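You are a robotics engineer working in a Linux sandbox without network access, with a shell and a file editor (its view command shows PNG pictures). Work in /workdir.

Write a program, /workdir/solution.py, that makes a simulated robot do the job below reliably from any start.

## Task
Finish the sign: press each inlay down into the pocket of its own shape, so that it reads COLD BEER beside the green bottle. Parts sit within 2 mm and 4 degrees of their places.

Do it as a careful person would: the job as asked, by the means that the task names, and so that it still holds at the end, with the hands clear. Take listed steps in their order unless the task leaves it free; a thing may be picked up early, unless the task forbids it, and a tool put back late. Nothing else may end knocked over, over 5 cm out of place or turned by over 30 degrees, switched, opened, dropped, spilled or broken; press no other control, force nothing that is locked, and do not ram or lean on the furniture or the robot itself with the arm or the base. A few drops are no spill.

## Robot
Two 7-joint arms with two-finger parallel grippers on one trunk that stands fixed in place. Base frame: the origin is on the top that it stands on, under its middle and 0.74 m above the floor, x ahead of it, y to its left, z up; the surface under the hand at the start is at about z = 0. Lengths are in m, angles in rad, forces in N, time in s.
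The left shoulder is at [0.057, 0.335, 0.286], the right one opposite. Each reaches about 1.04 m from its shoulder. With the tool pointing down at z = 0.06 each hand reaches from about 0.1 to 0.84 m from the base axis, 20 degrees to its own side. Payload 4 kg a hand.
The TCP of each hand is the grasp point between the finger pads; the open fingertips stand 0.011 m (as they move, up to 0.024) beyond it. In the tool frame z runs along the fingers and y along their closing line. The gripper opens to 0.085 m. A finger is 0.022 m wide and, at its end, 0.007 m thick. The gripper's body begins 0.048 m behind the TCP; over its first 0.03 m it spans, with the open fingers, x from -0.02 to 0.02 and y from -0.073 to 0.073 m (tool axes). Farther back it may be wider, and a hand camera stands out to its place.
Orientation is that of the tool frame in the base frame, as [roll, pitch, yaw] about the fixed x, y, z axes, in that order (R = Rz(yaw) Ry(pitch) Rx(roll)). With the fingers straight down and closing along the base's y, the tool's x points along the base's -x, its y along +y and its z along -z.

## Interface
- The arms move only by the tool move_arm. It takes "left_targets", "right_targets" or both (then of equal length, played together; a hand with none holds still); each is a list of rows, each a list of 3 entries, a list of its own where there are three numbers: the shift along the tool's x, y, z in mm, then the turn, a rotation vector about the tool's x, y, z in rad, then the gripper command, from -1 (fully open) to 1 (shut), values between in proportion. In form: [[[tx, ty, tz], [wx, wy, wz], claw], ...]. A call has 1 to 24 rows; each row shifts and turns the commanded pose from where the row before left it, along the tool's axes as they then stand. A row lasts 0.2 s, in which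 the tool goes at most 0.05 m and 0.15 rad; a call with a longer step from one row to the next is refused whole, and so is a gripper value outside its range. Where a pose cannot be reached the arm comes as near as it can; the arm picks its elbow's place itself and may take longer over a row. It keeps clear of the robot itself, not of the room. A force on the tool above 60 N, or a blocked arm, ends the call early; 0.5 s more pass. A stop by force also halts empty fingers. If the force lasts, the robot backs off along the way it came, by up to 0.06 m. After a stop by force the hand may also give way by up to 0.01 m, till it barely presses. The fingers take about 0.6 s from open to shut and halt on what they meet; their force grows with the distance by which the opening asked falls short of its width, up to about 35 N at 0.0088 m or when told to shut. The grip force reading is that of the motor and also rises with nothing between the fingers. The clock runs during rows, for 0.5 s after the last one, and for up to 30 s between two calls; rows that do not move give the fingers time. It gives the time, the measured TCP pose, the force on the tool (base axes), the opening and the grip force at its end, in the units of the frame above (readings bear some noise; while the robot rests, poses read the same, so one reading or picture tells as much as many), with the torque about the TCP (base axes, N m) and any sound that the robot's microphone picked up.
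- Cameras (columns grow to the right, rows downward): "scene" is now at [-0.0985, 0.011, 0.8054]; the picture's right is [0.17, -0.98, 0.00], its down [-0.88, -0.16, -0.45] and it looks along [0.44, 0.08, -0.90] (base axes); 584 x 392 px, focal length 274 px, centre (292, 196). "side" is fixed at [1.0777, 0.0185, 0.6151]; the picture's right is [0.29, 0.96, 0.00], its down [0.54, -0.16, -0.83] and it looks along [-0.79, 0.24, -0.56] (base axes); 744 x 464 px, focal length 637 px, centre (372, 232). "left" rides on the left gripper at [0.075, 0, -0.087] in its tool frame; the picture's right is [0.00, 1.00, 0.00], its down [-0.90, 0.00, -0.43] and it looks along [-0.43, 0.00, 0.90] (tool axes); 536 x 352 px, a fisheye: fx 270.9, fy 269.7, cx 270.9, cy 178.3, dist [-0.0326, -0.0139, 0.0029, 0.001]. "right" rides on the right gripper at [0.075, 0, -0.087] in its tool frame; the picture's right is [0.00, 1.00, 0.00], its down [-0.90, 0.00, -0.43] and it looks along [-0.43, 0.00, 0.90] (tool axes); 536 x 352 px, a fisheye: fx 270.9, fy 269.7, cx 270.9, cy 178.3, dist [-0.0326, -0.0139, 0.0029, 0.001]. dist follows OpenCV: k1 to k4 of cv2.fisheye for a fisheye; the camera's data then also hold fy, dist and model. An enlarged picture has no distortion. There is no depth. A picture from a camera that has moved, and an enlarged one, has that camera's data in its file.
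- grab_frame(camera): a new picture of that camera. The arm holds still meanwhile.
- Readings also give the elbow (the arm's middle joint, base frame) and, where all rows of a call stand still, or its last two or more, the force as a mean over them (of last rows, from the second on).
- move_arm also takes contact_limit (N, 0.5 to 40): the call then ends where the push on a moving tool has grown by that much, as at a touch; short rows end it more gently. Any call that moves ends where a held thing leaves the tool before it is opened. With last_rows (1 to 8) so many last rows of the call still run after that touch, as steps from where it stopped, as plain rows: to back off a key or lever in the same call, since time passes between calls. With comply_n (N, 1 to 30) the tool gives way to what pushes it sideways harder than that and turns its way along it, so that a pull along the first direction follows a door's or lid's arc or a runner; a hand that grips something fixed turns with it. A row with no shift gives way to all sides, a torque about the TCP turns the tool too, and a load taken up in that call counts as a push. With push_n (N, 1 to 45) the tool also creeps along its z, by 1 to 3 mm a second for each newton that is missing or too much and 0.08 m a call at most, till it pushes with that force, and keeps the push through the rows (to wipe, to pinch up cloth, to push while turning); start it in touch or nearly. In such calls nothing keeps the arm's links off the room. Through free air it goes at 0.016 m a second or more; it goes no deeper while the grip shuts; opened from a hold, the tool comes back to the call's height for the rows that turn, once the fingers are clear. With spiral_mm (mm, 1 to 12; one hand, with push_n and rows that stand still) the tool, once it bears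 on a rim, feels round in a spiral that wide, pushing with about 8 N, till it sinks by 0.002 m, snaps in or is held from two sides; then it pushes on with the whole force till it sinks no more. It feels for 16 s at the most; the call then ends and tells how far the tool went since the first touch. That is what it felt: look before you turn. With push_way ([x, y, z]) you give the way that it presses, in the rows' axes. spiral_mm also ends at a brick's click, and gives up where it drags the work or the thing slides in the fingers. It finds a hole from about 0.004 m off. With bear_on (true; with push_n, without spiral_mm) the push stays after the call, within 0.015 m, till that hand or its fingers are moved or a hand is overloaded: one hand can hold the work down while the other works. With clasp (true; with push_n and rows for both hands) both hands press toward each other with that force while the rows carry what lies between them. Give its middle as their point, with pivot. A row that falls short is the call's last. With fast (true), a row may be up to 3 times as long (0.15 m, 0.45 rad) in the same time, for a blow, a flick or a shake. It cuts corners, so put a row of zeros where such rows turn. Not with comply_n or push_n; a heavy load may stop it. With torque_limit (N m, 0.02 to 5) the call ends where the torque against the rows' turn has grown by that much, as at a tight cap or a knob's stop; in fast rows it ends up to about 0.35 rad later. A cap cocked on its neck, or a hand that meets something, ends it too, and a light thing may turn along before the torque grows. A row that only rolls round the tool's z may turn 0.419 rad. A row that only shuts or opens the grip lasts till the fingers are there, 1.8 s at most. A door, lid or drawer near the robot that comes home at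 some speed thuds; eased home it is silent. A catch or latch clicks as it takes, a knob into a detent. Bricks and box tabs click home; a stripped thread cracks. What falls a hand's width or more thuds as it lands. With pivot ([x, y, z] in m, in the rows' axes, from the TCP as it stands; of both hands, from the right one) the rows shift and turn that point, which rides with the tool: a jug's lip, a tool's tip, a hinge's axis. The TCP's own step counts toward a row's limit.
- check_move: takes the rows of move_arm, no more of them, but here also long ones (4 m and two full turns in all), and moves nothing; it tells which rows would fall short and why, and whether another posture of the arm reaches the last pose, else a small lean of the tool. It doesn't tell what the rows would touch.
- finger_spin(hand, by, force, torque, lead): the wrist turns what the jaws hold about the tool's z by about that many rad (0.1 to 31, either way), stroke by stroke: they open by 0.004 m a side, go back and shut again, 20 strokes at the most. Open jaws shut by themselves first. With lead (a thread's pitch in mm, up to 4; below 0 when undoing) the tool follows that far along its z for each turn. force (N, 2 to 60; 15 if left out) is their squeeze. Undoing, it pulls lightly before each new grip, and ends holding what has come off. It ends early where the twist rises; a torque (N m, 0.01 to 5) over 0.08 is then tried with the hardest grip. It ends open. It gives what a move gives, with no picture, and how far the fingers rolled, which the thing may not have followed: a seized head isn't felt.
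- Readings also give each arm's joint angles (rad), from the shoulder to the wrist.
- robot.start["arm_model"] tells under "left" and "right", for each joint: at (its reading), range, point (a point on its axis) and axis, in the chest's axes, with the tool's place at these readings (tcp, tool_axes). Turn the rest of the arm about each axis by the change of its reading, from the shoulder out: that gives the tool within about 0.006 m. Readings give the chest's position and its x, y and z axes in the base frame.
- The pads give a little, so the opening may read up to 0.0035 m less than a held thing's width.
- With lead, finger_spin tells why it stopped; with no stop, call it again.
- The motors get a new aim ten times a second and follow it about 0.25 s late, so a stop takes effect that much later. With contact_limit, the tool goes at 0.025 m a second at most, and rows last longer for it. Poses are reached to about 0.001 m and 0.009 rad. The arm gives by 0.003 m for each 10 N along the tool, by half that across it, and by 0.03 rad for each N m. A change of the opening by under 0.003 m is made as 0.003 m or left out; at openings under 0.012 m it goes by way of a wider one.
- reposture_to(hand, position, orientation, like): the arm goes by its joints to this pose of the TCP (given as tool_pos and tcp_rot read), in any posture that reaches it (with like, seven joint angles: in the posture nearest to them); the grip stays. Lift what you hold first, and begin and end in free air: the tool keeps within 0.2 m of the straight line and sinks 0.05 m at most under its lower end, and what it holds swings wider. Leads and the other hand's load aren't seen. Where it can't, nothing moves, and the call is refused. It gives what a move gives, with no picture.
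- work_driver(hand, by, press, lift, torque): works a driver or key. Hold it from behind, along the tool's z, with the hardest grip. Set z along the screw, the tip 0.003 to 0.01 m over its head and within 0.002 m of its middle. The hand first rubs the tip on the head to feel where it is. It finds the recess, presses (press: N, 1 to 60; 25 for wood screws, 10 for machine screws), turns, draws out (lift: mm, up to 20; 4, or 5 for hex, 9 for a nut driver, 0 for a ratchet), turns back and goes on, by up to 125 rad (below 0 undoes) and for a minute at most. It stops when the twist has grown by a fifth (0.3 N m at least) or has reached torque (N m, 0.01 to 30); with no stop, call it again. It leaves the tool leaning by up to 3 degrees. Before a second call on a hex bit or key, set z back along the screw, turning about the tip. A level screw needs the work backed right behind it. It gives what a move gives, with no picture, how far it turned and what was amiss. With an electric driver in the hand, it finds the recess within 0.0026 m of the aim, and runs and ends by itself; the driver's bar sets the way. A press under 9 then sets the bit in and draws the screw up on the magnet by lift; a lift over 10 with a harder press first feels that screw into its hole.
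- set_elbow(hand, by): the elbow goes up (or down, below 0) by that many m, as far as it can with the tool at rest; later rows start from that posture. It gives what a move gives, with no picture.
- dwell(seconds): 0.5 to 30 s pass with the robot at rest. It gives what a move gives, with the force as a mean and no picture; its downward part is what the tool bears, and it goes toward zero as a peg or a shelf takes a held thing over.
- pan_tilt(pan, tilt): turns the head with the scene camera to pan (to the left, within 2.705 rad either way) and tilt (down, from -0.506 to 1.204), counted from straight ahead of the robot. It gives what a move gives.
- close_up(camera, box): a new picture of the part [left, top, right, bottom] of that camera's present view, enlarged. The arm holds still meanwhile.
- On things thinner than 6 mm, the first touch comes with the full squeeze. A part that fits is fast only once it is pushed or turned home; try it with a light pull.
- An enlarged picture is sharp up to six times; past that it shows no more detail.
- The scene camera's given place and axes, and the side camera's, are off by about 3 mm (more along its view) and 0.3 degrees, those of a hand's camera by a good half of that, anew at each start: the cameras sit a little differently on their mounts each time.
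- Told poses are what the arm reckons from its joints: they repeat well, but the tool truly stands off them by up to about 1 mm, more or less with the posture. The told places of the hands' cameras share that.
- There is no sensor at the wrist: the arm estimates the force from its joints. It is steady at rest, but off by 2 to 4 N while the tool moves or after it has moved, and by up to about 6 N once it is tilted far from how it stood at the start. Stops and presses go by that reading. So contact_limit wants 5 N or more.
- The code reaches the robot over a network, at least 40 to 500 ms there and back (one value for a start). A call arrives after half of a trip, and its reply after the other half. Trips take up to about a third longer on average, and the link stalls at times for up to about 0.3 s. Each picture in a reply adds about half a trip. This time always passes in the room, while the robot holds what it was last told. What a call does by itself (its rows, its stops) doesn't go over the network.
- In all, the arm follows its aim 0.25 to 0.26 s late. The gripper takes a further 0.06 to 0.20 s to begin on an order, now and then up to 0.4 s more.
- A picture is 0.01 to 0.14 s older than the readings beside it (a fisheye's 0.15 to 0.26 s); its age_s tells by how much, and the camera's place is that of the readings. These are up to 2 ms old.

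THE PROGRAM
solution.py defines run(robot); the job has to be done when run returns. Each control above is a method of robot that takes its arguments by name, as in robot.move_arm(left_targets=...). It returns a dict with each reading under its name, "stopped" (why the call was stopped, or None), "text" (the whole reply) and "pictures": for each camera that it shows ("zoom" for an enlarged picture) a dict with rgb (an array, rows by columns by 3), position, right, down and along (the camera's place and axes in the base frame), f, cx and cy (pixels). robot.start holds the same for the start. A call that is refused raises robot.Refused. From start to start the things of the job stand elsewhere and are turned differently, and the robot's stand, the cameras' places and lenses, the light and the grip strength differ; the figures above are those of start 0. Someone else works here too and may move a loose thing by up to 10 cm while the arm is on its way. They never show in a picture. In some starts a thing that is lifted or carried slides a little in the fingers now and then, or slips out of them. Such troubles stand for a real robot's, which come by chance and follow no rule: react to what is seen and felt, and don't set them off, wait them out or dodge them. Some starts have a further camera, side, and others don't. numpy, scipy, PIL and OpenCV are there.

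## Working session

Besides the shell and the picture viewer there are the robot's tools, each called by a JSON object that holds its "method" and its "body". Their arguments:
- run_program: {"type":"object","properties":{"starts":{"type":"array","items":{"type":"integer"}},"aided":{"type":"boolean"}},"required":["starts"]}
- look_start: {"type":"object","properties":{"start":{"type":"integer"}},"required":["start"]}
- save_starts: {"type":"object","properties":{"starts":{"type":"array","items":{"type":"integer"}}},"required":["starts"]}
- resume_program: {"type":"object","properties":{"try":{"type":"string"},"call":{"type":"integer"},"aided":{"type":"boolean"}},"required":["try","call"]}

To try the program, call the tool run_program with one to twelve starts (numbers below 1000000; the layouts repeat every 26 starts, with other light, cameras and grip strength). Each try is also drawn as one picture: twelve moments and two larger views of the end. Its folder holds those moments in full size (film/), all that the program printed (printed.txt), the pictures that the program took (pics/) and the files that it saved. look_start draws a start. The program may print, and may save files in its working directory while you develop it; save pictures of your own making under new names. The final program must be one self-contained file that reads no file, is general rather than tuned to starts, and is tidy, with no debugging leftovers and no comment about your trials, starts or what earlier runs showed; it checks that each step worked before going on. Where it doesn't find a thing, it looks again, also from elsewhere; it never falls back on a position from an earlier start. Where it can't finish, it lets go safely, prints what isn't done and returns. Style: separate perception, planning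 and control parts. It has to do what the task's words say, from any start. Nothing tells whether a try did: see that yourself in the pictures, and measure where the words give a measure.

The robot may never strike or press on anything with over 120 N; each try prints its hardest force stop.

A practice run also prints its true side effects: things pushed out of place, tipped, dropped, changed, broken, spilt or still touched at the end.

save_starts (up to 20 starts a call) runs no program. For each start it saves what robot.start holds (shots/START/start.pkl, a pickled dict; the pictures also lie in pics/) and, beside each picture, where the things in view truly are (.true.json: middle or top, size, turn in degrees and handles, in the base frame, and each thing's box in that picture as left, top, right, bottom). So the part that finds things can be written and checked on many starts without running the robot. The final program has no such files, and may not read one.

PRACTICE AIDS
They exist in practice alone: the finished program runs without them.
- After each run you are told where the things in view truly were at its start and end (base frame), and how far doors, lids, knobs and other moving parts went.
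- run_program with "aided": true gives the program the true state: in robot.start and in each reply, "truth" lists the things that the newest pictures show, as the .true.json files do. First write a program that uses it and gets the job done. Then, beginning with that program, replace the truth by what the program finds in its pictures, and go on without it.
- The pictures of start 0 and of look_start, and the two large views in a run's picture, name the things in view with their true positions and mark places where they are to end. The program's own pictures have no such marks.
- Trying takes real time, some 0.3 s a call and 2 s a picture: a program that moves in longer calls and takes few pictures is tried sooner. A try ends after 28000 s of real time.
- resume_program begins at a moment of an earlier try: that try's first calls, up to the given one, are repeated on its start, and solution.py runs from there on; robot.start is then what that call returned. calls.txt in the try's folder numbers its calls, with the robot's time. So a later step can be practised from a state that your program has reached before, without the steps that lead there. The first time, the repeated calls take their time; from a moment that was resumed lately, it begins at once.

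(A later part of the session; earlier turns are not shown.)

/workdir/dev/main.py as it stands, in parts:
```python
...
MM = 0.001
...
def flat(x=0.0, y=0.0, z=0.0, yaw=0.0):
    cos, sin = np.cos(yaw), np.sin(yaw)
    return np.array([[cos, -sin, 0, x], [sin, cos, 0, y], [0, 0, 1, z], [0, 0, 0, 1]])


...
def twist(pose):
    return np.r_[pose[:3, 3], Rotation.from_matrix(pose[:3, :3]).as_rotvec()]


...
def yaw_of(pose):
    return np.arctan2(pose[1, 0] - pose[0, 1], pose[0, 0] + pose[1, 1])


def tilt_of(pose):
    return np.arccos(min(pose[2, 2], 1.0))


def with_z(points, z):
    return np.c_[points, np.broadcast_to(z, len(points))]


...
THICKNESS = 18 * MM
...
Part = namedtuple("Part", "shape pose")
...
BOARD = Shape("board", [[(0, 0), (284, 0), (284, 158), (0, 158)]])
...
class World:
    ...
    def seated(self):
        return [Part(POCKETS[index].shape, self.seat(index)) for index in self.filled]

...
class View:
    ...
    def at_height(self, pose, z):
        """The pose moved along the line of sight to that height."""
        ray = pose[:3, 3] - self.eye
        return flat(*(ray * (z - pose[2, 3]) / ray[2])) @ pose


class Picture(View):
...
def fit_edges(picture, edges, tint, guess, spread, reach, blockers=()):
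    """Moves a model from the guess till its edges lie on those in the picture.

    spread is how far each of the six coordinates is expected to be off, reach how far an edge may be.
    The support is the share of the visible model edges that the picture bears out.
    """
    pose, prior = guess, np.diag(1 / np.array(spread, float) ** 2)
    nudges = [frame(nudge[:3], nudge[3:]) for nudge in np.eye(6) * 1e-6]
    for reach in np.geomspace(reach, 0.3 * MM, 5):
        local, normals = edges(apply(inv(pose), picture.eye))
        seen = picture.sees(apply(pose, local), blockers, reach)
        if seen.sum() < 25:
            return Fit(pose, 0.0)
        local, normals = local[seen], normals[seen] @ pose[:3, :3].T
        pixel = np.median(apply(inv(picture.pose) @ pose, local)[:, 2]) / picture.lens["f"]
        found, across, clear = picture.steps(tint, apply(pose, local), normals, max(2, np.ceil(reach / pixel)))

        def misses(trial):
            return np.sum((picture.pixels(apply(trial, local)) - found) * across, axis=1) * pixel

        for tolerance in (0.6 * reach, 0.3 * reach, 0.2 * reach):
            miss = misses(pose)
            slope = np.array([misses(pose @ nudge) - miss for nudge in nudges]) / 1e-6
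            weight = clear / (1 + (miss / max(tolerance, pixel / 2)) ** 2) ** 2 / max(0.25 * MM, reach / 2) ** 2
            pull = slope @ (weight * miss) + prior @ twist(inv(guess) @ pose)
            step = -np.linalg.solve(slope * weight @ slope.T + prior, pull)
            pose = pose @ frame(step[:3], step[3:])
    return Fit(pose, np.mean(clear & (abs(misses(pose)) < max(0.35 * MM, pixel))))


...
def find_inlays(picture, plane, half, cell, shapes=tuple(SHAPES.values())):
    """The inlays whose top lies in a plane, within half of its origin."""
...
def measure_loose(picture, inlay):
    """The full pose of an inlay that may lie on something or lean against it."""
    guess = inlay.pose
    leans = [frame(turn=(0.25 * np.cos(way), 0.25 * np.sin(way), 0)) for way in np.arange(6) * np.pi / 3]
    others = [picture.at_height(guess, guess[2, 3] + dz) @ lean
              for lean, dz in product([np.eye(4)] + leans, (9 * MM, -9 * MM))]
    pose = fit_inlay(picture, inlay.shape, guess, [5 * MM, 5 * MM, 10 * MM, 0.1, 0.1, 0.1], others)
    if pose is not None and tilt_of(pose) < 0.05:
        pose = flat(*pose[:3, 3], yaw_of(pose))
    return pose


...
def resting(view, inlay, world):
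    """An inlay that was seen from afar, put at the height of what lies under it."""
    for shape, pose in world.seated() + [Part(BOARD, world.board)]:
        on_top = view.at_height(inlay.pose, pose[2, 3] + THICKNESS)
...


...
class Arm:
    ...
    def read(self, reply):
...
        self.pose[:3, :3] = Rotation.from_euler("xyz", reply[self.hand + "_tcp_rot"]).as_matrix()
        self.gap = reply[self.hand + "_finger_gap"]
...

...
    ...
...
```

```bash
        if shape.distance(apply(inv(pose) @ on_top, [[0, 0, 0]]))[0] < 0:
            return Part(inlay.shape, on_top)
    return Part(inlay.shape, view.at_height(inlay.pose, THICKNESS))


def is_at(shape, pose, place, distance, angle):
    twins = (pose, pose @ flat(yaw=np.pi)) if shape.name == "O" else (pose,)
    return any(near(twin, place, distance, angle) for twin in twins)


# ======================================== Planning ========================================

GRIP_DEPTH = 9.5 * MM
LOOK_HEIGHT = 55 * MM
CARRY_TOP = 62 * MM

Grasp = namedtuple("Grasp", "tool width cost key")
Plan = namedtuple("Plan", "hand inlay pocket grasp")


class Reach:
    """An arm's workspace, in polar coordinates of its wrist about its shoulder.

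    The winding is the hand's yaw counted from the arm's azimuth. The last joint lets it run
    from -2 pi to 0, so a route that keeps within that never has to unwind.
    """
    NEAREST, FARTHEST = 0.247, 0.730

    def __init__(self, shoulder):
        self.shoulder = np.asarray(shoulder)

    def polar(self, tool):
        x, y, _ = (tool @ WRIST)[:3, 3] - self.shoulder
        azimuth, yaw = np.arctan2(y, x), yaw_of(tool @ FINGERS_DOWN)
        lean = twist(flat(yaw=-yaw) @ tool @ FINGERS_DOWN)[3:5]
        return np.r_[np.hypot(x, y), azimuth, tool[2, 3], (yaw - azimuth) % (2 * np.pi) - 2 * np.pi, lean]

    def tool(self, radius, azimuth, z, winding, lean_x=0.0, lean_y=0.0):
        wrist = flat(*self.shoulder, azimuth) @ flat(radius, yaw=winding) @ frame(turn=(lean_x, lean_y, 0))
        tool = wrist @ FINGERS_DOWN @ inv(WRIST)
        return raised(tool, z - tool[2, 3])

    def above(self, place, z, winding):
        """The upright tool pose at that height that comes nearest to being over the place."""
        x, y = place[:2] - self.shoulder[:2]
        return self.tool(np.clip(np.hypot(x, y), 0.28, 0.64), np.arctan2(y, x), z, winding)

    def route(self, start, goal, count):
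        return [self.tool(*point) for point in np.linspace(self.polar(start), self.polar(goal), count + 1)[1:]]

    def strain(self, tool):
        """0 well within the workspace, 1 at its limits and infinite beyond them."""
        wrist = (tool @ WRIST)[:3, 3] - self.shoulder
        winding = (yaw_of(tool @ FINGERS_DOWN) - np.arctan2(wrist[1], wrist[0])) % (2 * np.pi)
        margin = min((norm(wrist) - self.NEAREST) / 0.04, (self.FARTHEST - norm(wrist)) / 0.04,
                     (np.pi - abs(winding - np.pi) - 0.2) / 0.4)
        return max(0.0, 1 - margin) if margin > 0 else np.inf


def grasps(shape):
    """Tool poses in the inlay's frame; the hand may lean in the plane of its pads."""
    for rank, (x, y, axis, width) in enumerate(HOLDS[shape.name]):
        for flip, lean in product((0, np.pi), (0, -0.15, 0.15, -0.3, 0.3, -0.45, 0.45)):
            depth = GRIP_DEPTH - PAD_HALF_WIDTH * abs(np.sin(lean))
            tips = flat(*(np.array([x, y]) * MM - shape.half), -depth, flip + (np.pi / 2 if axis == "x" else 0))
            tool = tips @ FINGERS_DOWN @ frame(turn=(0, lean, 0)) @ flat(z=-fingertip(width * MM))
            yield Grasp(tool, width * MM, 1.5 * rank + 8 * abs(lean), (shape.name, rank, flip))


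GRASPS = {shape: list(grasps(shape)) for shape in SHAPES.values()}


def look_pose(inlay_pose, grasp):
    return inlay_pose @ raised(grasp.tool, LOOK_HEIGHT)


def finger_room(inlay, grasp, world):
    """How far each finger may stand off the inlay's side without meeting anything else."""
    tool = inlay.pose @ grasp.tool
    others = [part for part in world.loose if norm(part.pose[:3, 3] - inlay.pose[:3, 3]) > 20 * MM] + world.fixed()
    outward = np.arange(0, 20) * MM
    x, y, side = np.meshgrid(np.linspace(-1, 1, 5) * (PAD_HALF_WIDTH + MM), outward + grasp.width / 2, (-1, 1))
    tips = apply(tool, np.stack([x, y * side, np.full(x.shape, fingertip(grasp.width))], axis=-1))
    blocked = tips[..., 2] < MM
    for shape, pose in others:
        if norm(pose[:2, 3] - tool[:2, 3]) < norm(shape.half) + 60 * MM:
            local = apply(inv(pose), tips)
            blocked |= (shape.distance(local) < 0) & (local[..., 2] < 1.5 * MM)
    return min(outward[blocked.any(axis=(1, 2))], default=outward[-1]) - FINGER_THICKNESS


def opening(inlay, grasp, world):
    return grasp.width + 2 * np.clip(finger_room(inlay, grasp, world) / 2, 1.5 * MM, 7 * MM)


def stations(plan, world):
    """The tool poses that a plan passes: over the inlay, at it, over the pocket and in it."""
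    inlay, seat, tool = plan.inlay.pose, world.seat(plan.pocket), plan.grasp.tool
    return [look_pose(inlay, plan.grasp), inlay @ tool, look_pose(seat, plan.grasp), seat @ tool]


def rank_plans(world, reaches, active, failures):
    """All ways to bring a loose inlay to its pocket, the easiest first; what lies on top goes first."""
    ranked = []
    for inlay, pocket in product(world.loose, world.open_pockets()):
        if POCKETS[pocket].shape is not inlay.shape:
            continue
        for grasp in GRASPS[inlay.shape]:
            room = finger_room(inlay, grasp, world)
            if room < MM:
                continue
            base = grasp.cost + max(0.0, 9 - room / MM) ** 2 / 8 - 20 * (inlay.pose[2, 3] > THICKNESS + 4 * MM)
            for hand, reach in reaches.items():
                plan = Plan(hand, inlay, pocket, grasp)
                strain = max(reach.strain(tool) for tool in stations(plan, world))
                if strain <= 1:
                    cost = base + 2 * strain + (hand != active) + 4 * failures[hand, grasp.key]
                    ranked.append((cost, plan))
    return [plan for _, plan in sorted(ranked, key=lambda entry: entry[0])]


def viewing_pose(view_from, reach, held, pocket, blockers):
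    """A tool pose beside the pocket from which the camera sees the most of it past the held inlay."""
    over = raised(pocket, CARRY_TOP - THICKNESS) @ inv(held.pose)
    rim = apply(pocket, with_z(held.shape.rim_points[::3], -POCKET_FLOOR / 2))

    def merit(tool):
        seen = view_from(tool).sees(rim, blockers + [Part(held.shape, tool @ held.pose)], 2 * MM)
        return seen.mean() - 5 * norm(tool[:2, 3] - over[:2, 3]) - 0.1 * reach.strain(tool)

    shifts = product((35 * MM, 42 * MM, 50 * MM, 60 * MM), np.arange(12) * np.pi / 6 + yaw_of(pocket))
    return max((flat(size * np.cos(way), size * np.sin(way)) @ over for size, way in shifts), key=merit)


# ======================================== Control ========================================

PARK_AZIMUTH = {"left": 1.3, "right": -0.15}


class Head:
    def __init__(self, robot):
        self.robot = robot
        self.correction = np.eye(4)
        self.frame = None

    def turn(self, pan, tilt):
        self.robot.pan_tilt(pan=pan, tilt=tilt)
        self.frame = self.robot.grab_frame(camera="scene")["pictures"]["scene"]
        return Picture(self.frame, self.correction)

    def look(self, points):
        box = View(self.frame, camera_pose(self.frame) @ self.correction).box_round(points)
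        return Picture(self.robot.close_up(camera="scene", box=box)["pictures"]["zoom"], self.correction)


class Arm:
    """One arm with its gripper and camera. Each move starts from the measured pose, so errors don't add up."""
    ROW_SHIFT, ROW_TURN, MOST_ROWS = 40 * MM, 0.14, 24

    def __init__(self, robot, hand):
        self.robot, self.hand = robot, hand
        self.lens = robot.start["pictures"][hand]
        first, second = robot.start["arm_model"][hand]["point"][:2]
        self.reach = Reach(np.add(robot.start["chest position"], [*first[:2], second[2]]))
        self.correction = np.eye(4)
        self.claw = -1.0
        self.parked = False
        self.read(robot.start)

    def read(self, reply):
        self.pose = frame(reply[self.hand + "_tool_pos"])
        self.pose[:3, :3] = Rotation.from_euler("xyz", reply[self.hand + "_tcp_rot"]).as_matrix()
        self.gap = reply[self.hand + "_finger_gap"]
        self.stopped = reply["stopped"]

    def row(self, start, end):
        step = twist(inv(start) @ end)
        return [(step[:3] / MM).tolist(), step[3:].tolist(), self.claw]

    def rows(self, poses, stride):
        rows = []
        for start, end in zip([self.pose] + poses, poses):
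            shift, turn = end[:3, 3] - start[:3, 3], twist(inv(start) @ end)[3:]
            count = int(np.ceil(max(norm(shift) / stride, norm(turn) / self.ROW_TURN, 1)))
            between = [flat(*shift * share) @ start @ frame(turn=turn * share) for share in np.linspace(0, 1, count + 1)]
            rows += [self.row(a, b) for a, b in zip(between, between[1:])]
        return rows

    def play(self, rows, rest=0, **options):
        rows = rows + [[[0, 0, 0], [0, 0, 0], self.claw]] * rest
        self.parked = False
        for first in range(0, len(rows), self.MOST_ROWS):
            targets = {self.hand + "_targets": rows[first:first + self.MOST_ROWS]}
            self.read(self.robot.move_arm(**targets, **options))
            if self.stopped:
                break

    def move(self, *poses, rest=0, stride=ROW_SHIFT, **options):
        """Moves through free air along straight lines."""
        self.play(self.rows(list(poses), stride), rest, **options)
        if self.stopped or not near(self.pose, poses[-1], 6 * MM, 0.06):
            raise Setback(f"the {self.hand} arm did not arrive ({self.stopped or 'it fell short'})")

    def travel(self, goal, rest=0):
        """Swings round the shoulder to the goal."""
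        fine = [self.pose] + self.reach.route(self.pose, goal, 8)
        steps = np.array([twist(inv(a) @ b) for a, b in zip(fine, fine[1:])])
        size = max(norm(steps[:, :3], axis=1).max() / self.ROW_SHIFT, norm(steps[:, 3:], axis=1).max() / self.ROW_TURN)
        self.move(*self.reach.route(self.pose, goal, int(8.2 * size) + 1), rest=rest)

    def shift(self, height, rest=0):
        """Shifts the commanded pose up or down; against something firm the arm gives like a spring."""
        self.play(self.rows([raised(self.pose, height)], 4 * MM), rest)

    def can_follow(self, look, grip, over, seat):
        poses = self.reach.route(self.pose, look, 7) + [grip, look] + self.reach.route(look, over, 7) + [seat]
        rows = [self.row(start, end) for start, end in zip([self.pose] + poses, poses)]
        return "short" not in self.robot.check_move(**{self.hand + "_targets": rows})["text"]

    def set_gap(self, gap):
        """Takes effect with the next rows."""
        self.claw = float(np.clip(1 - 2 * gap / FULL_GAP, -1, 1))

    def grip(self, gap):
        self.set_gap(gap)
        self.play([], rest=2)

    def park(self):
        if not self.parked:
            winding = np.clip(self.reach.polar(self.pose)[3], -5.5, -0.8)
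            self.travel(self.reach.tool(0.38, PARK_AZIMUTH[self.hand], 0.25, winding))
            self.read(self.robot.set_elbow(hand=self.hand, by=0.2))
            self.parked = True

    def view_from(self, tool):
        return View(self.lens, tool @ CAMERA_MOUNT @ self.correction, tool, self.gap)

    def look(self, points):
        reply = self.robot.close_up(camera=self.hand, box=self.view_from(self.pose).box_round(points))
        return Picture(reply["pictures"]["zoom"], self.correction, self.pose, self.gap)


class Transfer:
    """Takes one inlay from where it lies into its pocket."""
    HOVER = 2 * MM
    PRESS = 16 * MM

    def __init__(self, arm, plan, world):
        self.arm, self.world = arm, world
        self.inlay, self.index, self.grasp = plan.inlay, plan.pocket, plan.grasp
        self.shape = plan.inlay.shape
        self.pocket = world.pocket(plan.pocket)
        self.held = None

    def approach(self):
        """Looks at the inlay from close by; False if it lies so differently that it needs a new plan."""
        expected = self.inlay.pose
        self.arm.set_gap(opening(self.inlay, self.grasp, self.world))
        self.arm.travel(look_pose(expected, self.grasp), rest=3)
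        picture = self.arm.look(apply(expected, self.shape.box(15 * MM)))
        self.world.forget(expected)
        for inlay in find_inlays(picture, expected, norm(self.shape.half) + 15 * MM, 1.5 * MM):
            pose = measure_loose(picture, inlay)
            if pose is not None and norm(pose[:2, 3] - expected[:2, 3]) < 30 * MM:
                if is_at(inlay.shape, pose, expected, 30 * MM, 1.0) and not near(pose, expected, 30 * MM, 1.0):
                    pose = pose @ flat(yaw=np.pi)
                self.inlay = Part(inlay.shape, pose)
                self.world.note(self.inlay)
                return inlay.shape is self.shape and near(pose, expected, 10 * MM, 0.1)
        raise Setback(f"the {self.shape.name} is not where it was seen")

    def pick(self):
        arm, grip = self.arm, self.inlay.pose @ self.grasp.tool
        arm.set_gap(opening(self.inlay, self.grasp, self.world))
        arm.move(self.inlay.pose @ raised(self.grasp.tool, 16 * MM), rest=1)
        arm.move(grip, contact_limit=10)
        if not near(arm.pose, grip, 2.5 * MM, 0.03):
            raise Setback(f"the fingers did not get down beside the {self.shape.name}")
        arm.grip(0)
        self.world.forget(self.inlay.pose)
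        self.held = inv(self.grasp.tool)
        self.check_grip()
        lowest = apply(self.inlay.pose, self.shape.box())[:, 2].min()
        arm.move(raised(arm.pose, max(CARRY_TOP - THICKNESS - lowest, 20 * MM)), stride=15 * MM)

    def holding(self):
        return self.held is not None and abs(self.arm.gap - self.grasp.width) < 4 * MM

    def check_grip(self):
        if not self.holding():
            raise Setback(f"the {self.shape.name} is not in the fingers")

    def look_at_held(self, also=np.empty((0, 3))):
        self.check_grip()
        picture = self.arm.look(np.vstack([apply(self.arm.pose @ self.held, self.shape.box(6 * MM)), also]))
        held = measure_held(picture, self.shape, self.held)
        if held is None:
            raise Setback(f"the {self.shape.name} can't be made out in the fingers")
        self.held = held
        return picture

    def tool_for(self, top):
        """The tool pose that puts the inlay square to the pocket, its top that far above the board."""
        return raised(self.pocket, top) @ inv(self.held)

    def top(self):
        return (inv(self.pocket) @ self.arm.pose @ self.held)[2, 3]

    def sight_pocket(self):
        arm, seated = self.arm, self.world.seated()
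        arm.travel(viewing_pose(arm.view_from, arm.reach, Part(self.shape, self.held), self.pocket, seated), rest=3)
        picture = self.look_at_held(also=apply(self.pocket, self.shape.box(5 * MM)[:9]))
        pocket = measure_pocket(picture, self.shape, self.pocket, seated + [Part(self.shape, arm.pose @ self.held)])
        if pocket is None:
            raise Setback(f"the pocket for the {self.shape.name} can't be made out")
        self.pocket = pocket

    def line_up(self):
        hover = THICKNESS + self.HOVER
        self.arm.move(self.tool_for(CARRY_TOP - THICKNESS), self.tool_for(hover + 4 * MM), stride=15 * MM, rest=3)
        self.look_at_held()
        for _ in range(5):
            self.arm.move(self.tool_for(hover), rest=2)
            error = twist(inv(self.pocket) @ self.arm.pose @ self.held)
            if norm(error[:2]) + abs(error[5]) * norm(self.shape.half) < 0.3 * MM:
                break

    def push_in(self):
        """Lowers the inlay, feels for the pocket if it bears on the rim, and presses it home."""
        arm = self.arm
        arm.shift(SEATED_TOP - self.top(), rest=2)
        if self.top() > THICKNESS - 2 * MM and self.holding():
            down = arm.pose[:3, :3].T @ [0, 0, -1]
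            arm.play([], rest=4, push_n=12, spiral_mm=2, push_way=down.tolist())
        self.check_grip()
        if self.top() > THICKNESS - 2 * MM:
            return False
        arm.shift(-self.PRESS, rest=3)
        home = self.top() < SEATED_TOP + 1.2 * MM
        arm.shift(self.PRESS, rest=1)
        return home

    def insert(self):
        for _ in range(3):
            self.sight_pocket()
            self.line_up()
            if self.push_in():
                return
            self.arm.shift(10 * MM)
            self.arm.move(self.tool_for(CARRY_TOP - THICKNESS), stride=15 * MM)
        raise Setback(f"the {self.shape.name} does not go into its pocket")

    def let_go(self):
        self.arm.grip(self.grasp.width + 6 * MM)
        self.held = None
        self.arm.move(raised(self.arm.pose, LOOK_HEIGHT), stride=20 * MM, rest=3)

    def check_seat(self):
        seat = raised(self.pocket, SEATED_TOP)
        picture = self.arm.look(apply(seat, self.shape.box(8 * MM)))
        pose = measure_loose(picture, Part(self.shape, seat))
        if pose is None or not near(pose, seat, 2.5 * MM, 0.05):
            raise Setback(f"the {self.shape.name} does not sit in its pocket")
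        self.world.filled.add(self.index)

    def run(self):
        if self.approach():
            self.pick()
            self.insert()
            self.let_go()
            self.check_seat()

    def withdraw(self):
        """After a setback: puts a held inlay back where it came from and lifts the open hand clear."""
        arm = self.arm
        try:
            if self.holding():
                back = self.inlay.pose @ inv(self.held)
                over = raised(back, CARRY_TOP - THICKNESS)
                arm.move(raised(arm.pose, max(0.0, over[2, 3] - arm.pose[2, 3])), stride=15 * MM)
                arm.travel(over)
                arm.play(arm.rows([back], 10 * MM), contact_limit=7)
        except Setback as setback:
            print(setback)
        if arm.claw == 1:
            arm.grip(arm.gap + 6 * MM)
        arm.play(arm.rows([raised(arm.pose, max(0.0, 0.1 - arm.pose[2, 3]))], 20 * MM))


# ======================================== The job ========================================

HEAD_POSES = [(0.15, 1.15), (-0.5, 1.05), (0.7, 1.05)]
MOST_SETBACKS = 25


class Job:
    def __init__(self, robot):
        self.head = Head(robot)
        self.arms = {hand: Arm(robot, hand) for hand in ("left", "right")}
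        self.active = None
        self.world = World()
        self.failures = Counter()

    def use(self, hand):
        """Parks every other arm."""
        for name, arm in self.arms.items():
            if name != hand:
                arm.park()
        self.active = hand
        return self.arms.get(hand)

    def locate_board(self):
        """Finds the board with the head, and calibrates all three cameras on it."""
        self.use(None)
        for pan, tilt in HEAD_POSES:
            overview = self.head.turn(pan, tilt)
            rough = find_board(overview, (0.35, 0, THICKNESS), 0.6, [0.01, 0.01, 1e-4, 1e-4, 1e-4, 0.05])
            if rough is not None:
                break
        else:
            raise Setback("the board is not in sight")
        for hand in self.arms:
            self.world.board = self.calibrate(self.use(hand), rough)
        self.head.correction = inv(overview.told) @ self.world.board @ inv(rough) @ overview.pose

    def calibrate(self, arm, board):
        sightings = []
        for winding in (-1.6, -4.7, -3.1, -0.8):
            arm.travel(arm.reach.above(board[:3, 3], 0.11, winding), rest=3)
            picture = arm.look(apply(board, BOARD.box(-10 * MM)))
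            pose = find_board(picture, board[:3, 3], 0.17, [0.01, 0.01, 0.005, 0.01, 0.01, 0.05])
            if pose is not None:
                sightings.append((picture, pose))
            if len(sightings) == 2:
                board, arm.correction = solve_mount(sightings)
                return board
        raise Setback(f"the {arm.hand} camera does not find the board")

    def take_note(self, picture, centre, half):
        """Notes the loose inlays that a picture shows; gives the pockets that it shows filled."""
        world, filled = self.world, set()
        for inlay in find_inlays(picture, flat(*centre[:2], THICKNESS), half, 2 * MM):
            sunk = picture.at_height(inlay.pose, THICKNESS + SEATED_TOP)
            seats = {index for index in world.filled
                     if POCKETS[index].shape is inlay.shape and is_at(inlay.shape, sunk, world.seat(index), 4 * MM, 0.1)}
            filled |= seats
            if not seats:
                world.note(resting(picture, inlay, world))
        return filled

    def survey(self):
        """Looks over the whole table with the hands out of the way."""
        self.use(None)
        self.world.loose = []
        centre = self.world.board[:3, 3]
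        self.world.filled = self.take_note(self.head.look(square(centre, np.array([0.3, 0.42, 0]))), centre, 0.42)

    def search(self):
        """Looks for missing inlays with the hands' cameras, from all round the board."""
        for x, y in product((0.15, -0.15), (0.2, -0.05, -0.3)):
            if not self.world.missing():
                return
            spot = self.world.board[:3, 3] + (x, y, 0)
            arm = self.use(min(self.arms, key=lambda hand: abs(norm((spot - self.arms[hand].reach.shoulder)[:2]) - 0.45)))
            arm.set_gap(FULL_GAP)
            arm.travel(arm.reach.above(spot, 0.24, -np.pi), rest=3)
            self.take_note(arm.look(square(spot, 0.2)), spot, 0.2)

    def choose(self):
        reaches = {hand: arm.reach for hand, arm in self.arms.items()}
        for plan in rank_plans(self.world, reaches, self.active, self.failures)[:60]:
            if self.use(plan.hand).can_follow(*stations(plan, self.world)):
                return plan
        return None

    def place(self, plan):
        transfer = Transfer(self.arms[plan.hand], plan, self.world)
        try:
            transfer.run()
        except Setback:
            self.failures[plan.hand, plan.grasp.key] += 1
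            transfer.withdraw()
            raise

    def fill_pockets(self):
        """Goes on till a survey shows the sign finished, or till nothing more can be done."""
        self.survey()
        while self.world.open_pockets():
            plan = self.choose()
            if plan is None:
                self.search()
                plan = self.choose()
            if plan is None:
                raise Setback("no inlay for the open pockets is in sight and in reach")
            self.place(plan)
            if not self.world.open_pockets():
                self.survey()

    def run(self):
        for _ in range(MOST_SETBACKS):
            try:
                if self.world.board is None:
                    self.locate_board()
                self.fill_pockets()
                break
            except Setback as setback:
                print(setback)
        self.use(None)


def run(robot):
    job = Job(robot)
    job.run()
    left = [POCKETS[index].shape.name for index in job.world.open_pockets()]
    print("Not done: " + ", ".join(left) if left else "All inlays are in their pockets.")
E
cat > dev/tail.py <<'E'


# ---- development logging ----
import pickle as _pk, time as _tm
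np.set_printoptions(precision=2, suppress=True, linewidth=200)
_LOG = []; _ST = {}
def _keep(tag, picture, *extra):
    _LOG.append((tag, picture.lens, picture.tool, picture.gap, inv(picture.told) @ picture.pose, extra))
def _mm(T): 
    t = twist(T); return np.r_[t[:3] / MM, t[3:] * 1000].round(1)
_fit_inlay = fit_inlay
def fit_inlay(picture, shape, guess, spread, alternatives=()):
    pose = _fit_inlay(picture, shape, guess, spread, alternatives)
    f = fit_edges(picture, shape.edges, shape.tint, guess if pose is None else pose, spread, 0.5 * MM)
    _keep('inlay', picture, shape.name, guess, pose, spread)
    print('   fit', shape.name, None if pose is None else _mm(inv(guess) @ pose), 'sup %.2f' % f.support)
    return pose
_measure_pocket = measure_pocket
def measure_pocket(picture, shape, guess, blockers):
    pose = _measure_pocket(picture, shape, guess, blockers)
    f = fit_edges(picture, shape.pocket_edges, POCKET_TINT, guess if pose is None else pose, [2 * MM, 2 * MM, MM, 0.003, 0.003, 0.005], 0.5 * MM, blockers)
    _keep('pocket', picture, shape.name, guess, pose, [(s.name, p) for s, p in blockers])
    print('   pocket', shape.name, None if pose is None else _mm(inv(guess) @ pose), 'sup %.2f' % f.support)
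    return pose
_find_inlays = find_inlays
def find_inlays(picture, plane, half, cell, *a):
    found = _find_inlays(picture, plane, half, cell, *a)
    _keep('find', picture, plane, half, cell)
    if half > 0.1 or not found: print('   found', [(s.name, *(p[:3, 3] / MM).round().astype(int).tolist(), round(np.degrees(yaw_of(p)))) for s, p in found])
    return found
_solve_mount = solve_mount
def solve_mount(s):
    b, m = _solve_mount(s)
    for p, pose in s: _keep('cal', p, pose)
    print('mount', _mm(m), 'board', _mm(b), [_mm(inv(b) @ p.told @ m @ inv(p.pose) @ pose) for p, pose in s]); return b, m
_read = Arm.read
def _rd(self, reply):
    _read(self, reply); self.reply = reply; _ST['clock'] = reply.get('clock')
    extra = [l for l in reply['text'].split('\n') if l and not l.startswith(('left_', 'right_', 'chest', 'head', 'clock'))]
    if extra: print('   !!', reply.get('clock'), extra)
Arm.read = _rd
def _wrap(cls, name, after):
    f = getattr(cls, name)
    def g(self, *a, **k):
        r = f(self, *a, **k); after(self, r, *a); return r
    setattr(cls, name, g)
def _err(t): return _mm(inv(t.pocket) @ t.arm.pose @ t.held)
_wrap(Job, 'choose', lambda s, p: p and print('PLAN t=%.0f' % _ST['clock'], p.hand, p.grasp.key, 'cost %.1f' % p.grasp.cost, 'at', (p.inlay.pose[:3, 3] / MM).round(), 'room %.1f' % (finger_room(p.inlay, p.grasp, s.world) / MM), 'q', s.arms[p.hand].reply[p.hand + '_joint angles']))
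_wrap(Arm, 'can_follow', lambda s, r, *a: r or print('   no route', s.hand))
_wrap(Transfer, 'line_up', lambda s, r: (_ST.update(t=s), print('   lined', _err(s), 'held', _mm(s.held @ s.grasp.tool))))
_wrap(Arm, 'shift', lambda s, r, h: 't' in _ST and _ST['t'].held is not None and print('   shift %.1f' % (h / MM), _err(_ST['t']), 'F', s.reply[s.hand + '_contact_force']))
_run = run
def run(robot):
    t = _tm.process_time()
    try: _run(robot)
    finally:
        _pk.dump(_LOG, open('log.pkl', 'wb')); print('clock', _ST['clock'], 'cpu %.0f' % (_tm.process_time() - t))
E
cat > dev/mk.sh <<'E'
#!/bin/bash
cd /workdir; cat dev/main.py dev/tail.py > solution.py; python3 -c "import solution"
E
chmod +x dev/mk.sh; dev/mk.sh
cat > dev/t6.py <<'E'
import sys,pickle,json,time,glob; sys.path.insert(0,'dev')
from main import *
np.set_printoptions(precision=2,suppress=True,linewidth=200)
reaches={'left':Reach([.06,.33,.2858]),'right':Reach([.06,-.33,.2858])}
for s in range(1,13):
    L=pickle.load(open(f'runs/007_start{s}/log.pkl','rb'))
    w=World(); w.board=flat(.285,.13,.018,np.pi/2)
    pic=Picture(L['all'],np.eye(4)); t=time.time()
    F=find_inlays(pic,flat(.285,.13,.018),.42,.002); t=time.time()-t
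    for th in L['truth']:
        if 'inlay' in th['name']:
            n='bottle' if 'bottle' in th['name'] else th['name'][7].upper()
            w.loose.append(Part(SHAPES[n],flat(*th['centre'][:2],.018,np.radians(th['yaw']))))
    ok=sum(any(f.shape is i.shape and is_at(i.shape,f.pose,i.pose,.012,.05) for f in F) for i in w.loose)
    out=[];act=None; t2=time.time()
    while w.loose:
        P=rank_plans(w,reaches,act,Counter())
        if not P: out.append('STUCK'); break
        p=P[0]; act=p.hand
        out.append('%s%s%d/%.1f/%d'%(p.inlay.shape.name[0],p.hand[0],p.grasp.key[1],p.grasp.cost-1.5*p.grasp.key[1],finger_room(p.inlay,p.grasp,w)/MM))
        w.forget(p.inlay.pose); w.filled.add(p.pocket)
    print(s,len(F),ok,'%.1f %.1f'%(t,time.time()-t2),' '.join(out))
E
python3 dev/t6.py
```

```text
1 9 9 2.8 0.5 Cl0/0.0/11 Ol0/0.0/11 El0/0.0/11 El0/0.0/11 Rl0/0.0/11 br0/0.0/11 Dr0/0.0/8 Br0/0.0/11 Ll1/0.0/11
2 9 8 3.1 0.6 Cl0/0.0/11 Ol0/0.0/11 Ll0/0.0/11 El0/0.0/11 El0/0.0/11 Rl0/0.0/11 Bl0/0.0/6 br0/0.0/9 Dr0/0.0/11
3 9 8 2.7 0.6 Cl0/0.0/11 Ol0/0.0/9 Ll0/0.0/11 Bl0/0.0/11 El0/0.0/11 El0/0.0/11 Rl0/0.0/11 Dr0/0.0/11 br0/0.0/11
4 9 9 2.5 0.5 Ol0/0.0/10 Ll0/0.0/11 Bl0/0.0/11 El0/0.0/11 El0/0.0/11 Rl0/0.0/11 Cl0/0.0/11 Dr0/0.0/11 br0/0.0/11
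5 9 9 2.4 0.6 Cl0/0.0/11 Ol0/0.0/11 Ll0/0.0/11 Bl0/0.0/11 El0/0.0/11 El0/0.0/11 Dr0/0.0/11 br0/0.0/11 Rr1/0.0/11
6 9 9 2.4 0.6 Cl0/0.0/11 Ol0/0.0/11 Ll0/0.0/11 Bl0/0.0/11 El0/0.0/11 El0/0.0/11 Rl0/0.0/11 Dr0/0.0/11 br0/0.0/11
7 9 9 2.6 0.6 Cl0/0.0/11 Ll0/0.0/11 Bl0/0.0/11 El0/0.0/11 El0/0.0/11 Rl0/0.0/11 Ol0/0.0/11 Dr0/0.0/11 br0/0.0/11
8 9 9 2.6 0.6 Cl0/0.0/11 Ol0/0.0/11 Ll0/0.0/11 Bl0/0.0/11 El0/0.0/11 El0/0.0/11 Rl0/0.0/11 Dr0/0.0/11 br0/0.0/11
9 9 9 2.5 0.5 Cl0/0.0/11 Ol0/0.0/11 Ll0/0.0/11 Bl0/0.0/11 El0/0.0/11 El0/0.0/11 Rl0/0.0/11 br0/0.0/11 Dr0/0.0/11
10 9 8 2.4 0.6 Cl0/0.0/11 Ol0/0.0/11 Ll0/0.0/11 El0/0.0/11 El0/0.0/11 Rl0/0.0/11 Bl0/0.0/11 Dr0/0.0/11 br0/0.0/11
11 9 9 2.3 0.6 Cl0/0.0/11 Ol0/0.0/11 Ll0/0.0/11 Bl0/0.0/11 El0/0.0/11 El0/0.0/11 Rl0/0.0/11 Dr0/0.0/11 br0/0.0/11
12 9 9 2.3 0.5 Cl0/0.0/11 Ol0/0.0/11 Ll0/0.0/11 El0/0.0/11 El0/0.0/11 Rl0/0.0/11 Dr0/0.0/11 br1/0.0/11 Br0/0.0/11
```

```bash
cd /workdir; cat > dev/t7.py <<'E'
import sys,pickle,json,time,glob; sys.path.insert(0,'dev')
from main import *
np.set_printoptions(precision=2,suppress=True,linewidth=200)
for s in (2,3,10):
    L=pickle.load(open(f'runs/007_start{s}/log.pkl','rb'))
    pic=Picture(L['all'],np.eye(4))
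    F=find_inlays(pic,flat(.285,.13,.018),.42,.002)
    for th in L['truth']:
        if 'inlay' in th['name']:
            n='bottle' if 'bottle' in th['name'] else th['name'][7].upper()
            T=flat(*th['centre'][:2],.018,np.radians(th['yaw']))
            f=min(F,key=lambda f:norm(f.pose[:3,3]-T[:3,3]))
            print(s,n,f.shape.name,twist(inv(T)@f.pose)*1000)
E
python3 dev/t7.py
```

```text
2 C C [-1.76 -4.35  4.93 -1.28 17.68 19.34]
2 O O [  0.83   3.57   2.35  -4.68   8.23 -16.81]
2 L L [-2.35 -5.1   4.44 -4.72 -0.7  12.56]
2 D D [-0.72 -4.67  1.97  9.84  1.17 -2.27]
2 B B [ 2.93 -4.21  0.82 -1.06 10.92  1.49]
2 E E [ -0.58   4.78   3.52   3.83 -31.58   5.19]
2 E E [ 5.39  2.46  6.74 -1.46 -3.93 10.61]
2 R R [-4.8  -0.51  6.73  8.2  -8.86  6.6 ]
2 bottle bottle [ 5.91  1.06 11.43 22.61 32.12  6.37]
3 C C [ -1.44   4.64 -11.16   8.21  -3.41 -16.55]
3 O O [   2.94    2.65   -8.54    1.58   22.92 3134.59]
3 L L [-3.31 -5.85 -2.58  7.88 18.42  4.2 ]
3 D D [ 0.9  -3.81 -8.52 -0.52  6.2   1.58]
3 B B [  5.54   3.69  -4.28  -8.68 -12.93  -4.09]
3 E E [  1.99  -2.96  -4.31 -15.53   5.69  -3.89]
3 E E [  0.54   4.14  -7.28  -6.89  -3.62 -10.15]
3 R R [ 1.4   1.96 -4.39  3.65 -3.83  0.6 ]
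3 bottle bottle [  0.41   4.75 -10.04 -14.59  -8.25   5.07]
10 C C [  4.73   3.2   -2.66 -20.59  18.38  -3.53]
10 O O [-3.8  -3.36 -2.72  8.51  2.35 -8.32]
10 L L [ 4.85  4.1  -0.28 -8.04 14.64 -1.38]
10 D D [ 0.08  6.31  0.93 10.93 -0.96 -5.12]
10 B B [ 1.61  5.52 -0.31 -8.17 -9.42  6.58]
10 E E [ -7.22   6.33   7.21  14.05 -13.08   5.87]
10 E E [-5.61  0.84 -2.59 -9.34  5.16 -0.85]
10 R R [  1.39   5.46  -0.04   2.98   1.56 -10.2 ]
10 bottle bottle [-3.04 -2.74 -3.54  3.46 18.07  3.06]
```

```bash
cd /workdir; python3 - <<'E'
s=open('dev/main.py').read()
s=s.replace("""            weight = clear / (1 + (miss / max(tolerance, pixel / 2)) ** 2) ** 2 / max(0.25 * MM, reach / 2) ** 2
""","""            weight = clear / ((1 + (miss / max(tolerance, pixel / 2)) ** 2) * max(0.25 * MM, reach / 2, pixel)) ** 2
""")
s=s.replace('''    """An inlay that was seen from afar, put at the height of what lies under it."""
    for shape, pose in world.seated() + [Part(BOARD, world.board)]:
        on_top = view.at_height(inlay.pose, pose[2, 3] + THICKNESS)''','''    """An inlay that was seen from afar, put at the height of what lies under it."""
    for shape, pose in world.seated() + [Part(BOARD, world.board)]:
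        on_top = view.at_height(level(inlay.pose), pose[2, 3] + THICKNESS)''')
s=s.replace("return Part(inlay.shape, view.at_height(inlay.pose, THICKNESS))","return Part(inlay.shape, view.at_height(level(inlay.pose), THICKNESS))")
s=s.replace("""    if pose is not None and tilt_of(pose) < 0.05:
        pose = flat(*pose[:3, 3], yaw_of(pose))
    return pose
""","""    return level(pose) if pose is not None and tilt_of(pose) < 0.05 else pose
""")
s=s.replace('''def with_z(''','''def level(pose):
    return flat(*pose[:3, 3], yaw_of(pose))


def with_z(''')
open('dev/main.py','w').write(s)
E
python3 dev/t6.py | cut -c1-20; dev/mk.sh
```

```text
1 9 9 2.4 0.6 Cl0/0.
2 9 9 2.7 0.6 Cl0/0.
3 9 9 2.3 0.6 Cl0/0.
4 9 9 2.4 0.5 Ol0/0.
5 9 9 2.3 0.6 Cl0/0.
6 9 9 2.4 0.7 Cl0/0.
7 9 9 2.7 0.6 Cl0/0.
8 9 9 2.6 0.6 Cl0/0.
9 9 9 2.6 0.5 Cl0/0.
10 9 9 2.4 0.6 Cl0/0
11 9 9 2.3 0.6 Cl0/0
12 9 9 2.2 0.5 Cl0/0
```

{"method": "run_program", "body": {"starts": [1]}}

```text
start 1: the program ran to its end; ended at 469 s after 254 calls; force stops 0; side effects: none; picture: runs/008_start1/film.png
truly, at the start (base frame, m): letter-c inlay middle [0.455, 0.226, 0.009], turned 136.0 degrees; letter-o inlay middle [0.131, -0.109, 0.009], turned 78.0 degrees; letter-l inlay middle [0.388, 0.31, 0.009], turned 97.0 degrees; letter-d inlay middle [0.412, -0.048, 0.009], turned -128.0 degrees; letter-b inlay middle [0.271, 0.353, 0.009], turned -30.0 degrees; letter-e inlay middle [0.487, -0.019, 0.009], turned 161.0 degrees; letter-e inlay middle [0.433, 0.131, 0.009], turned -161.0 degrees; letter-r inlay middle [0.393, -0.199, 0.009], turned 12.0 degrees; bottle-shaped inlay middle [0.117, 0.216, 0.009], turned 52.0 degrees; sign board middle [0.285, 0.13, 0.009], turned 90.0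 degrees
truly, at the end (base frame, m): letter-c inlay middle [0.25, 0.026, 0.021], turned 90.0 degrees; letter-o inlay middle [0.249, 0.077, 0.021], turned 89.0 degrees; letter-l inlay middle [0.25, 0.13, 0.021], turned 90.0 degrees; letter-d inlay middle [0.249, 0.182, 0.021], turned 90.0 degrees; letter-b inlay middle [0.322, 0.026, 0.021], turned 90.0 degrees; letter-e inlay middle [0.321, 0.078, 0.021], turned 90.0 degrees; letter-e inlay middle [0.321, 0.13, 0.021], turned 90.0 degrees; letter-r inlay middle [0.321, 0.182, 0.021], turned 90.0 degrees; bottle-shaped inlay middle [0.286, 0.235, 0.021], turned 90.0 degrees; handle hoop middle [0.185, -0.448, 0.041], turned 0.0 degrees
0.806, 1.522]
   !! 411.9 ["left joints allow a turn about the tool's z of: [4.189, -5.236]"]
   fit B [-0.   0.   0.  -0.2  0.  -0.1] sup 1.00
   !! 414.0 ["left joints allow a turn about the tool's z of: [4.189, -5.236]"]
   !! 415.4 ["left joints allow a turn about the tool's z of: [4.189, -5.236]"]
   !! 417.5 ["left joints allow a turn about the tool's z of: [4.189, -5.236]"]
   !! 419.0 ["left joints allow a turn about the tool's z of: [4.189, -5.236]"]
   !! 423.7 ["left joints allow a turn about the tool's z of: [6.283, -1.745]"]
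   fit B [ 1.3  0.7  0.3 -5.2 -6.2 -0.1] sup 1.00
   pocket B [ 1.   1.3 -0.9  0.6 -0.5  2.9] sup 0.84
   !! 426.7 ["left joints allow a turn about the tool's z of: [6.283, -1.92]"]
   fit B [ 0.1  0.1 -0.1 -0.8 -3.5  2.9] sup 0.98
   !! 428.7 ["left joints allow a turn about the tool's z of: [6.283, -1.92]"]
   !! 430.1 ["left joints allow a turn about the tool's z of: [6.283, -2.094]"]
   !! 431.6 ["left joints allow a turn about the tool's z of: [6.283, -1.92]"]
   !! 433.0 ["left joints allow a turn about the tool's z of: [6.283, -2.094]"]
   !! 434.4 ["left joints allow a turn about the tool's z of: [6.283, -2.094]"]
   lined [-0.1 -0.2 19.9  0.6 -0.3  3.8] held [ 1.1 -0.9 -0.6 -6.6  9.7 -0.9]
   !! 436.1 ["left joints allow a turn about the tool's z of: [6.283, -2.094]"]
   shift -7.9 [-0.6  0.2 18.4 -5.1 -0.3  4.6] F [-2.5, 1.5, 15.6]
   !! 453.3 ["left joints allow a turn about the tool's z of: [6.283, -2.094]", 'the left tool went since the first touch: [0.0004, 0.0001, -0.0001]']
   !! 455.5 ["left joints allow a turn about the tool's z of: [6.283, -2.094]"]
   shift -16.0 [-0.9 -0.6 10.1 -5.1  7.7 -1.4] F [-6.9, 6.3, 42.0]
   !! 457.3 ["left joints allow a turn about the tool's z of: [6.283, -2.094]"]
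   shift 16.0 [-0.8 -0.6 10.4  1.6  4.7 -1.5] F [-0.1, -2.0, 3.0]
   !! 458.8 ["left joints allow a turn about the tool's z of: [6.283, -2.094]"]
   !! 460.8 ["left joints allow a turn about the tool's z of: [6.283, -1.745]"]
   fit B [-0.3 -0.5  0.7 -4.2 -9.5  5.8] sup 1.00
   !! 466.8 ["left joints allow a turn about the tool's z of: [5.236, -2.094]"]
   !! 468.3 ['left hand out of reach, approached as far as the arm can: row 1']
   found [('bottle', 294, 239, 18, 90), ('E', 329, 132, 19, 90), ('E', 328, 79, 19, 90), ('B', 329, 27, 19, 90), ('R', 329, 184, 19, 91), ('D', 256, 184, 19, 90), ('O', 256, 79, 19, 89), ('C', 256, 27, 19, 90), ('L', 257, 132, 19, 90)]
All inlays are in their pockets.
clock 468.3 cpu 20
```

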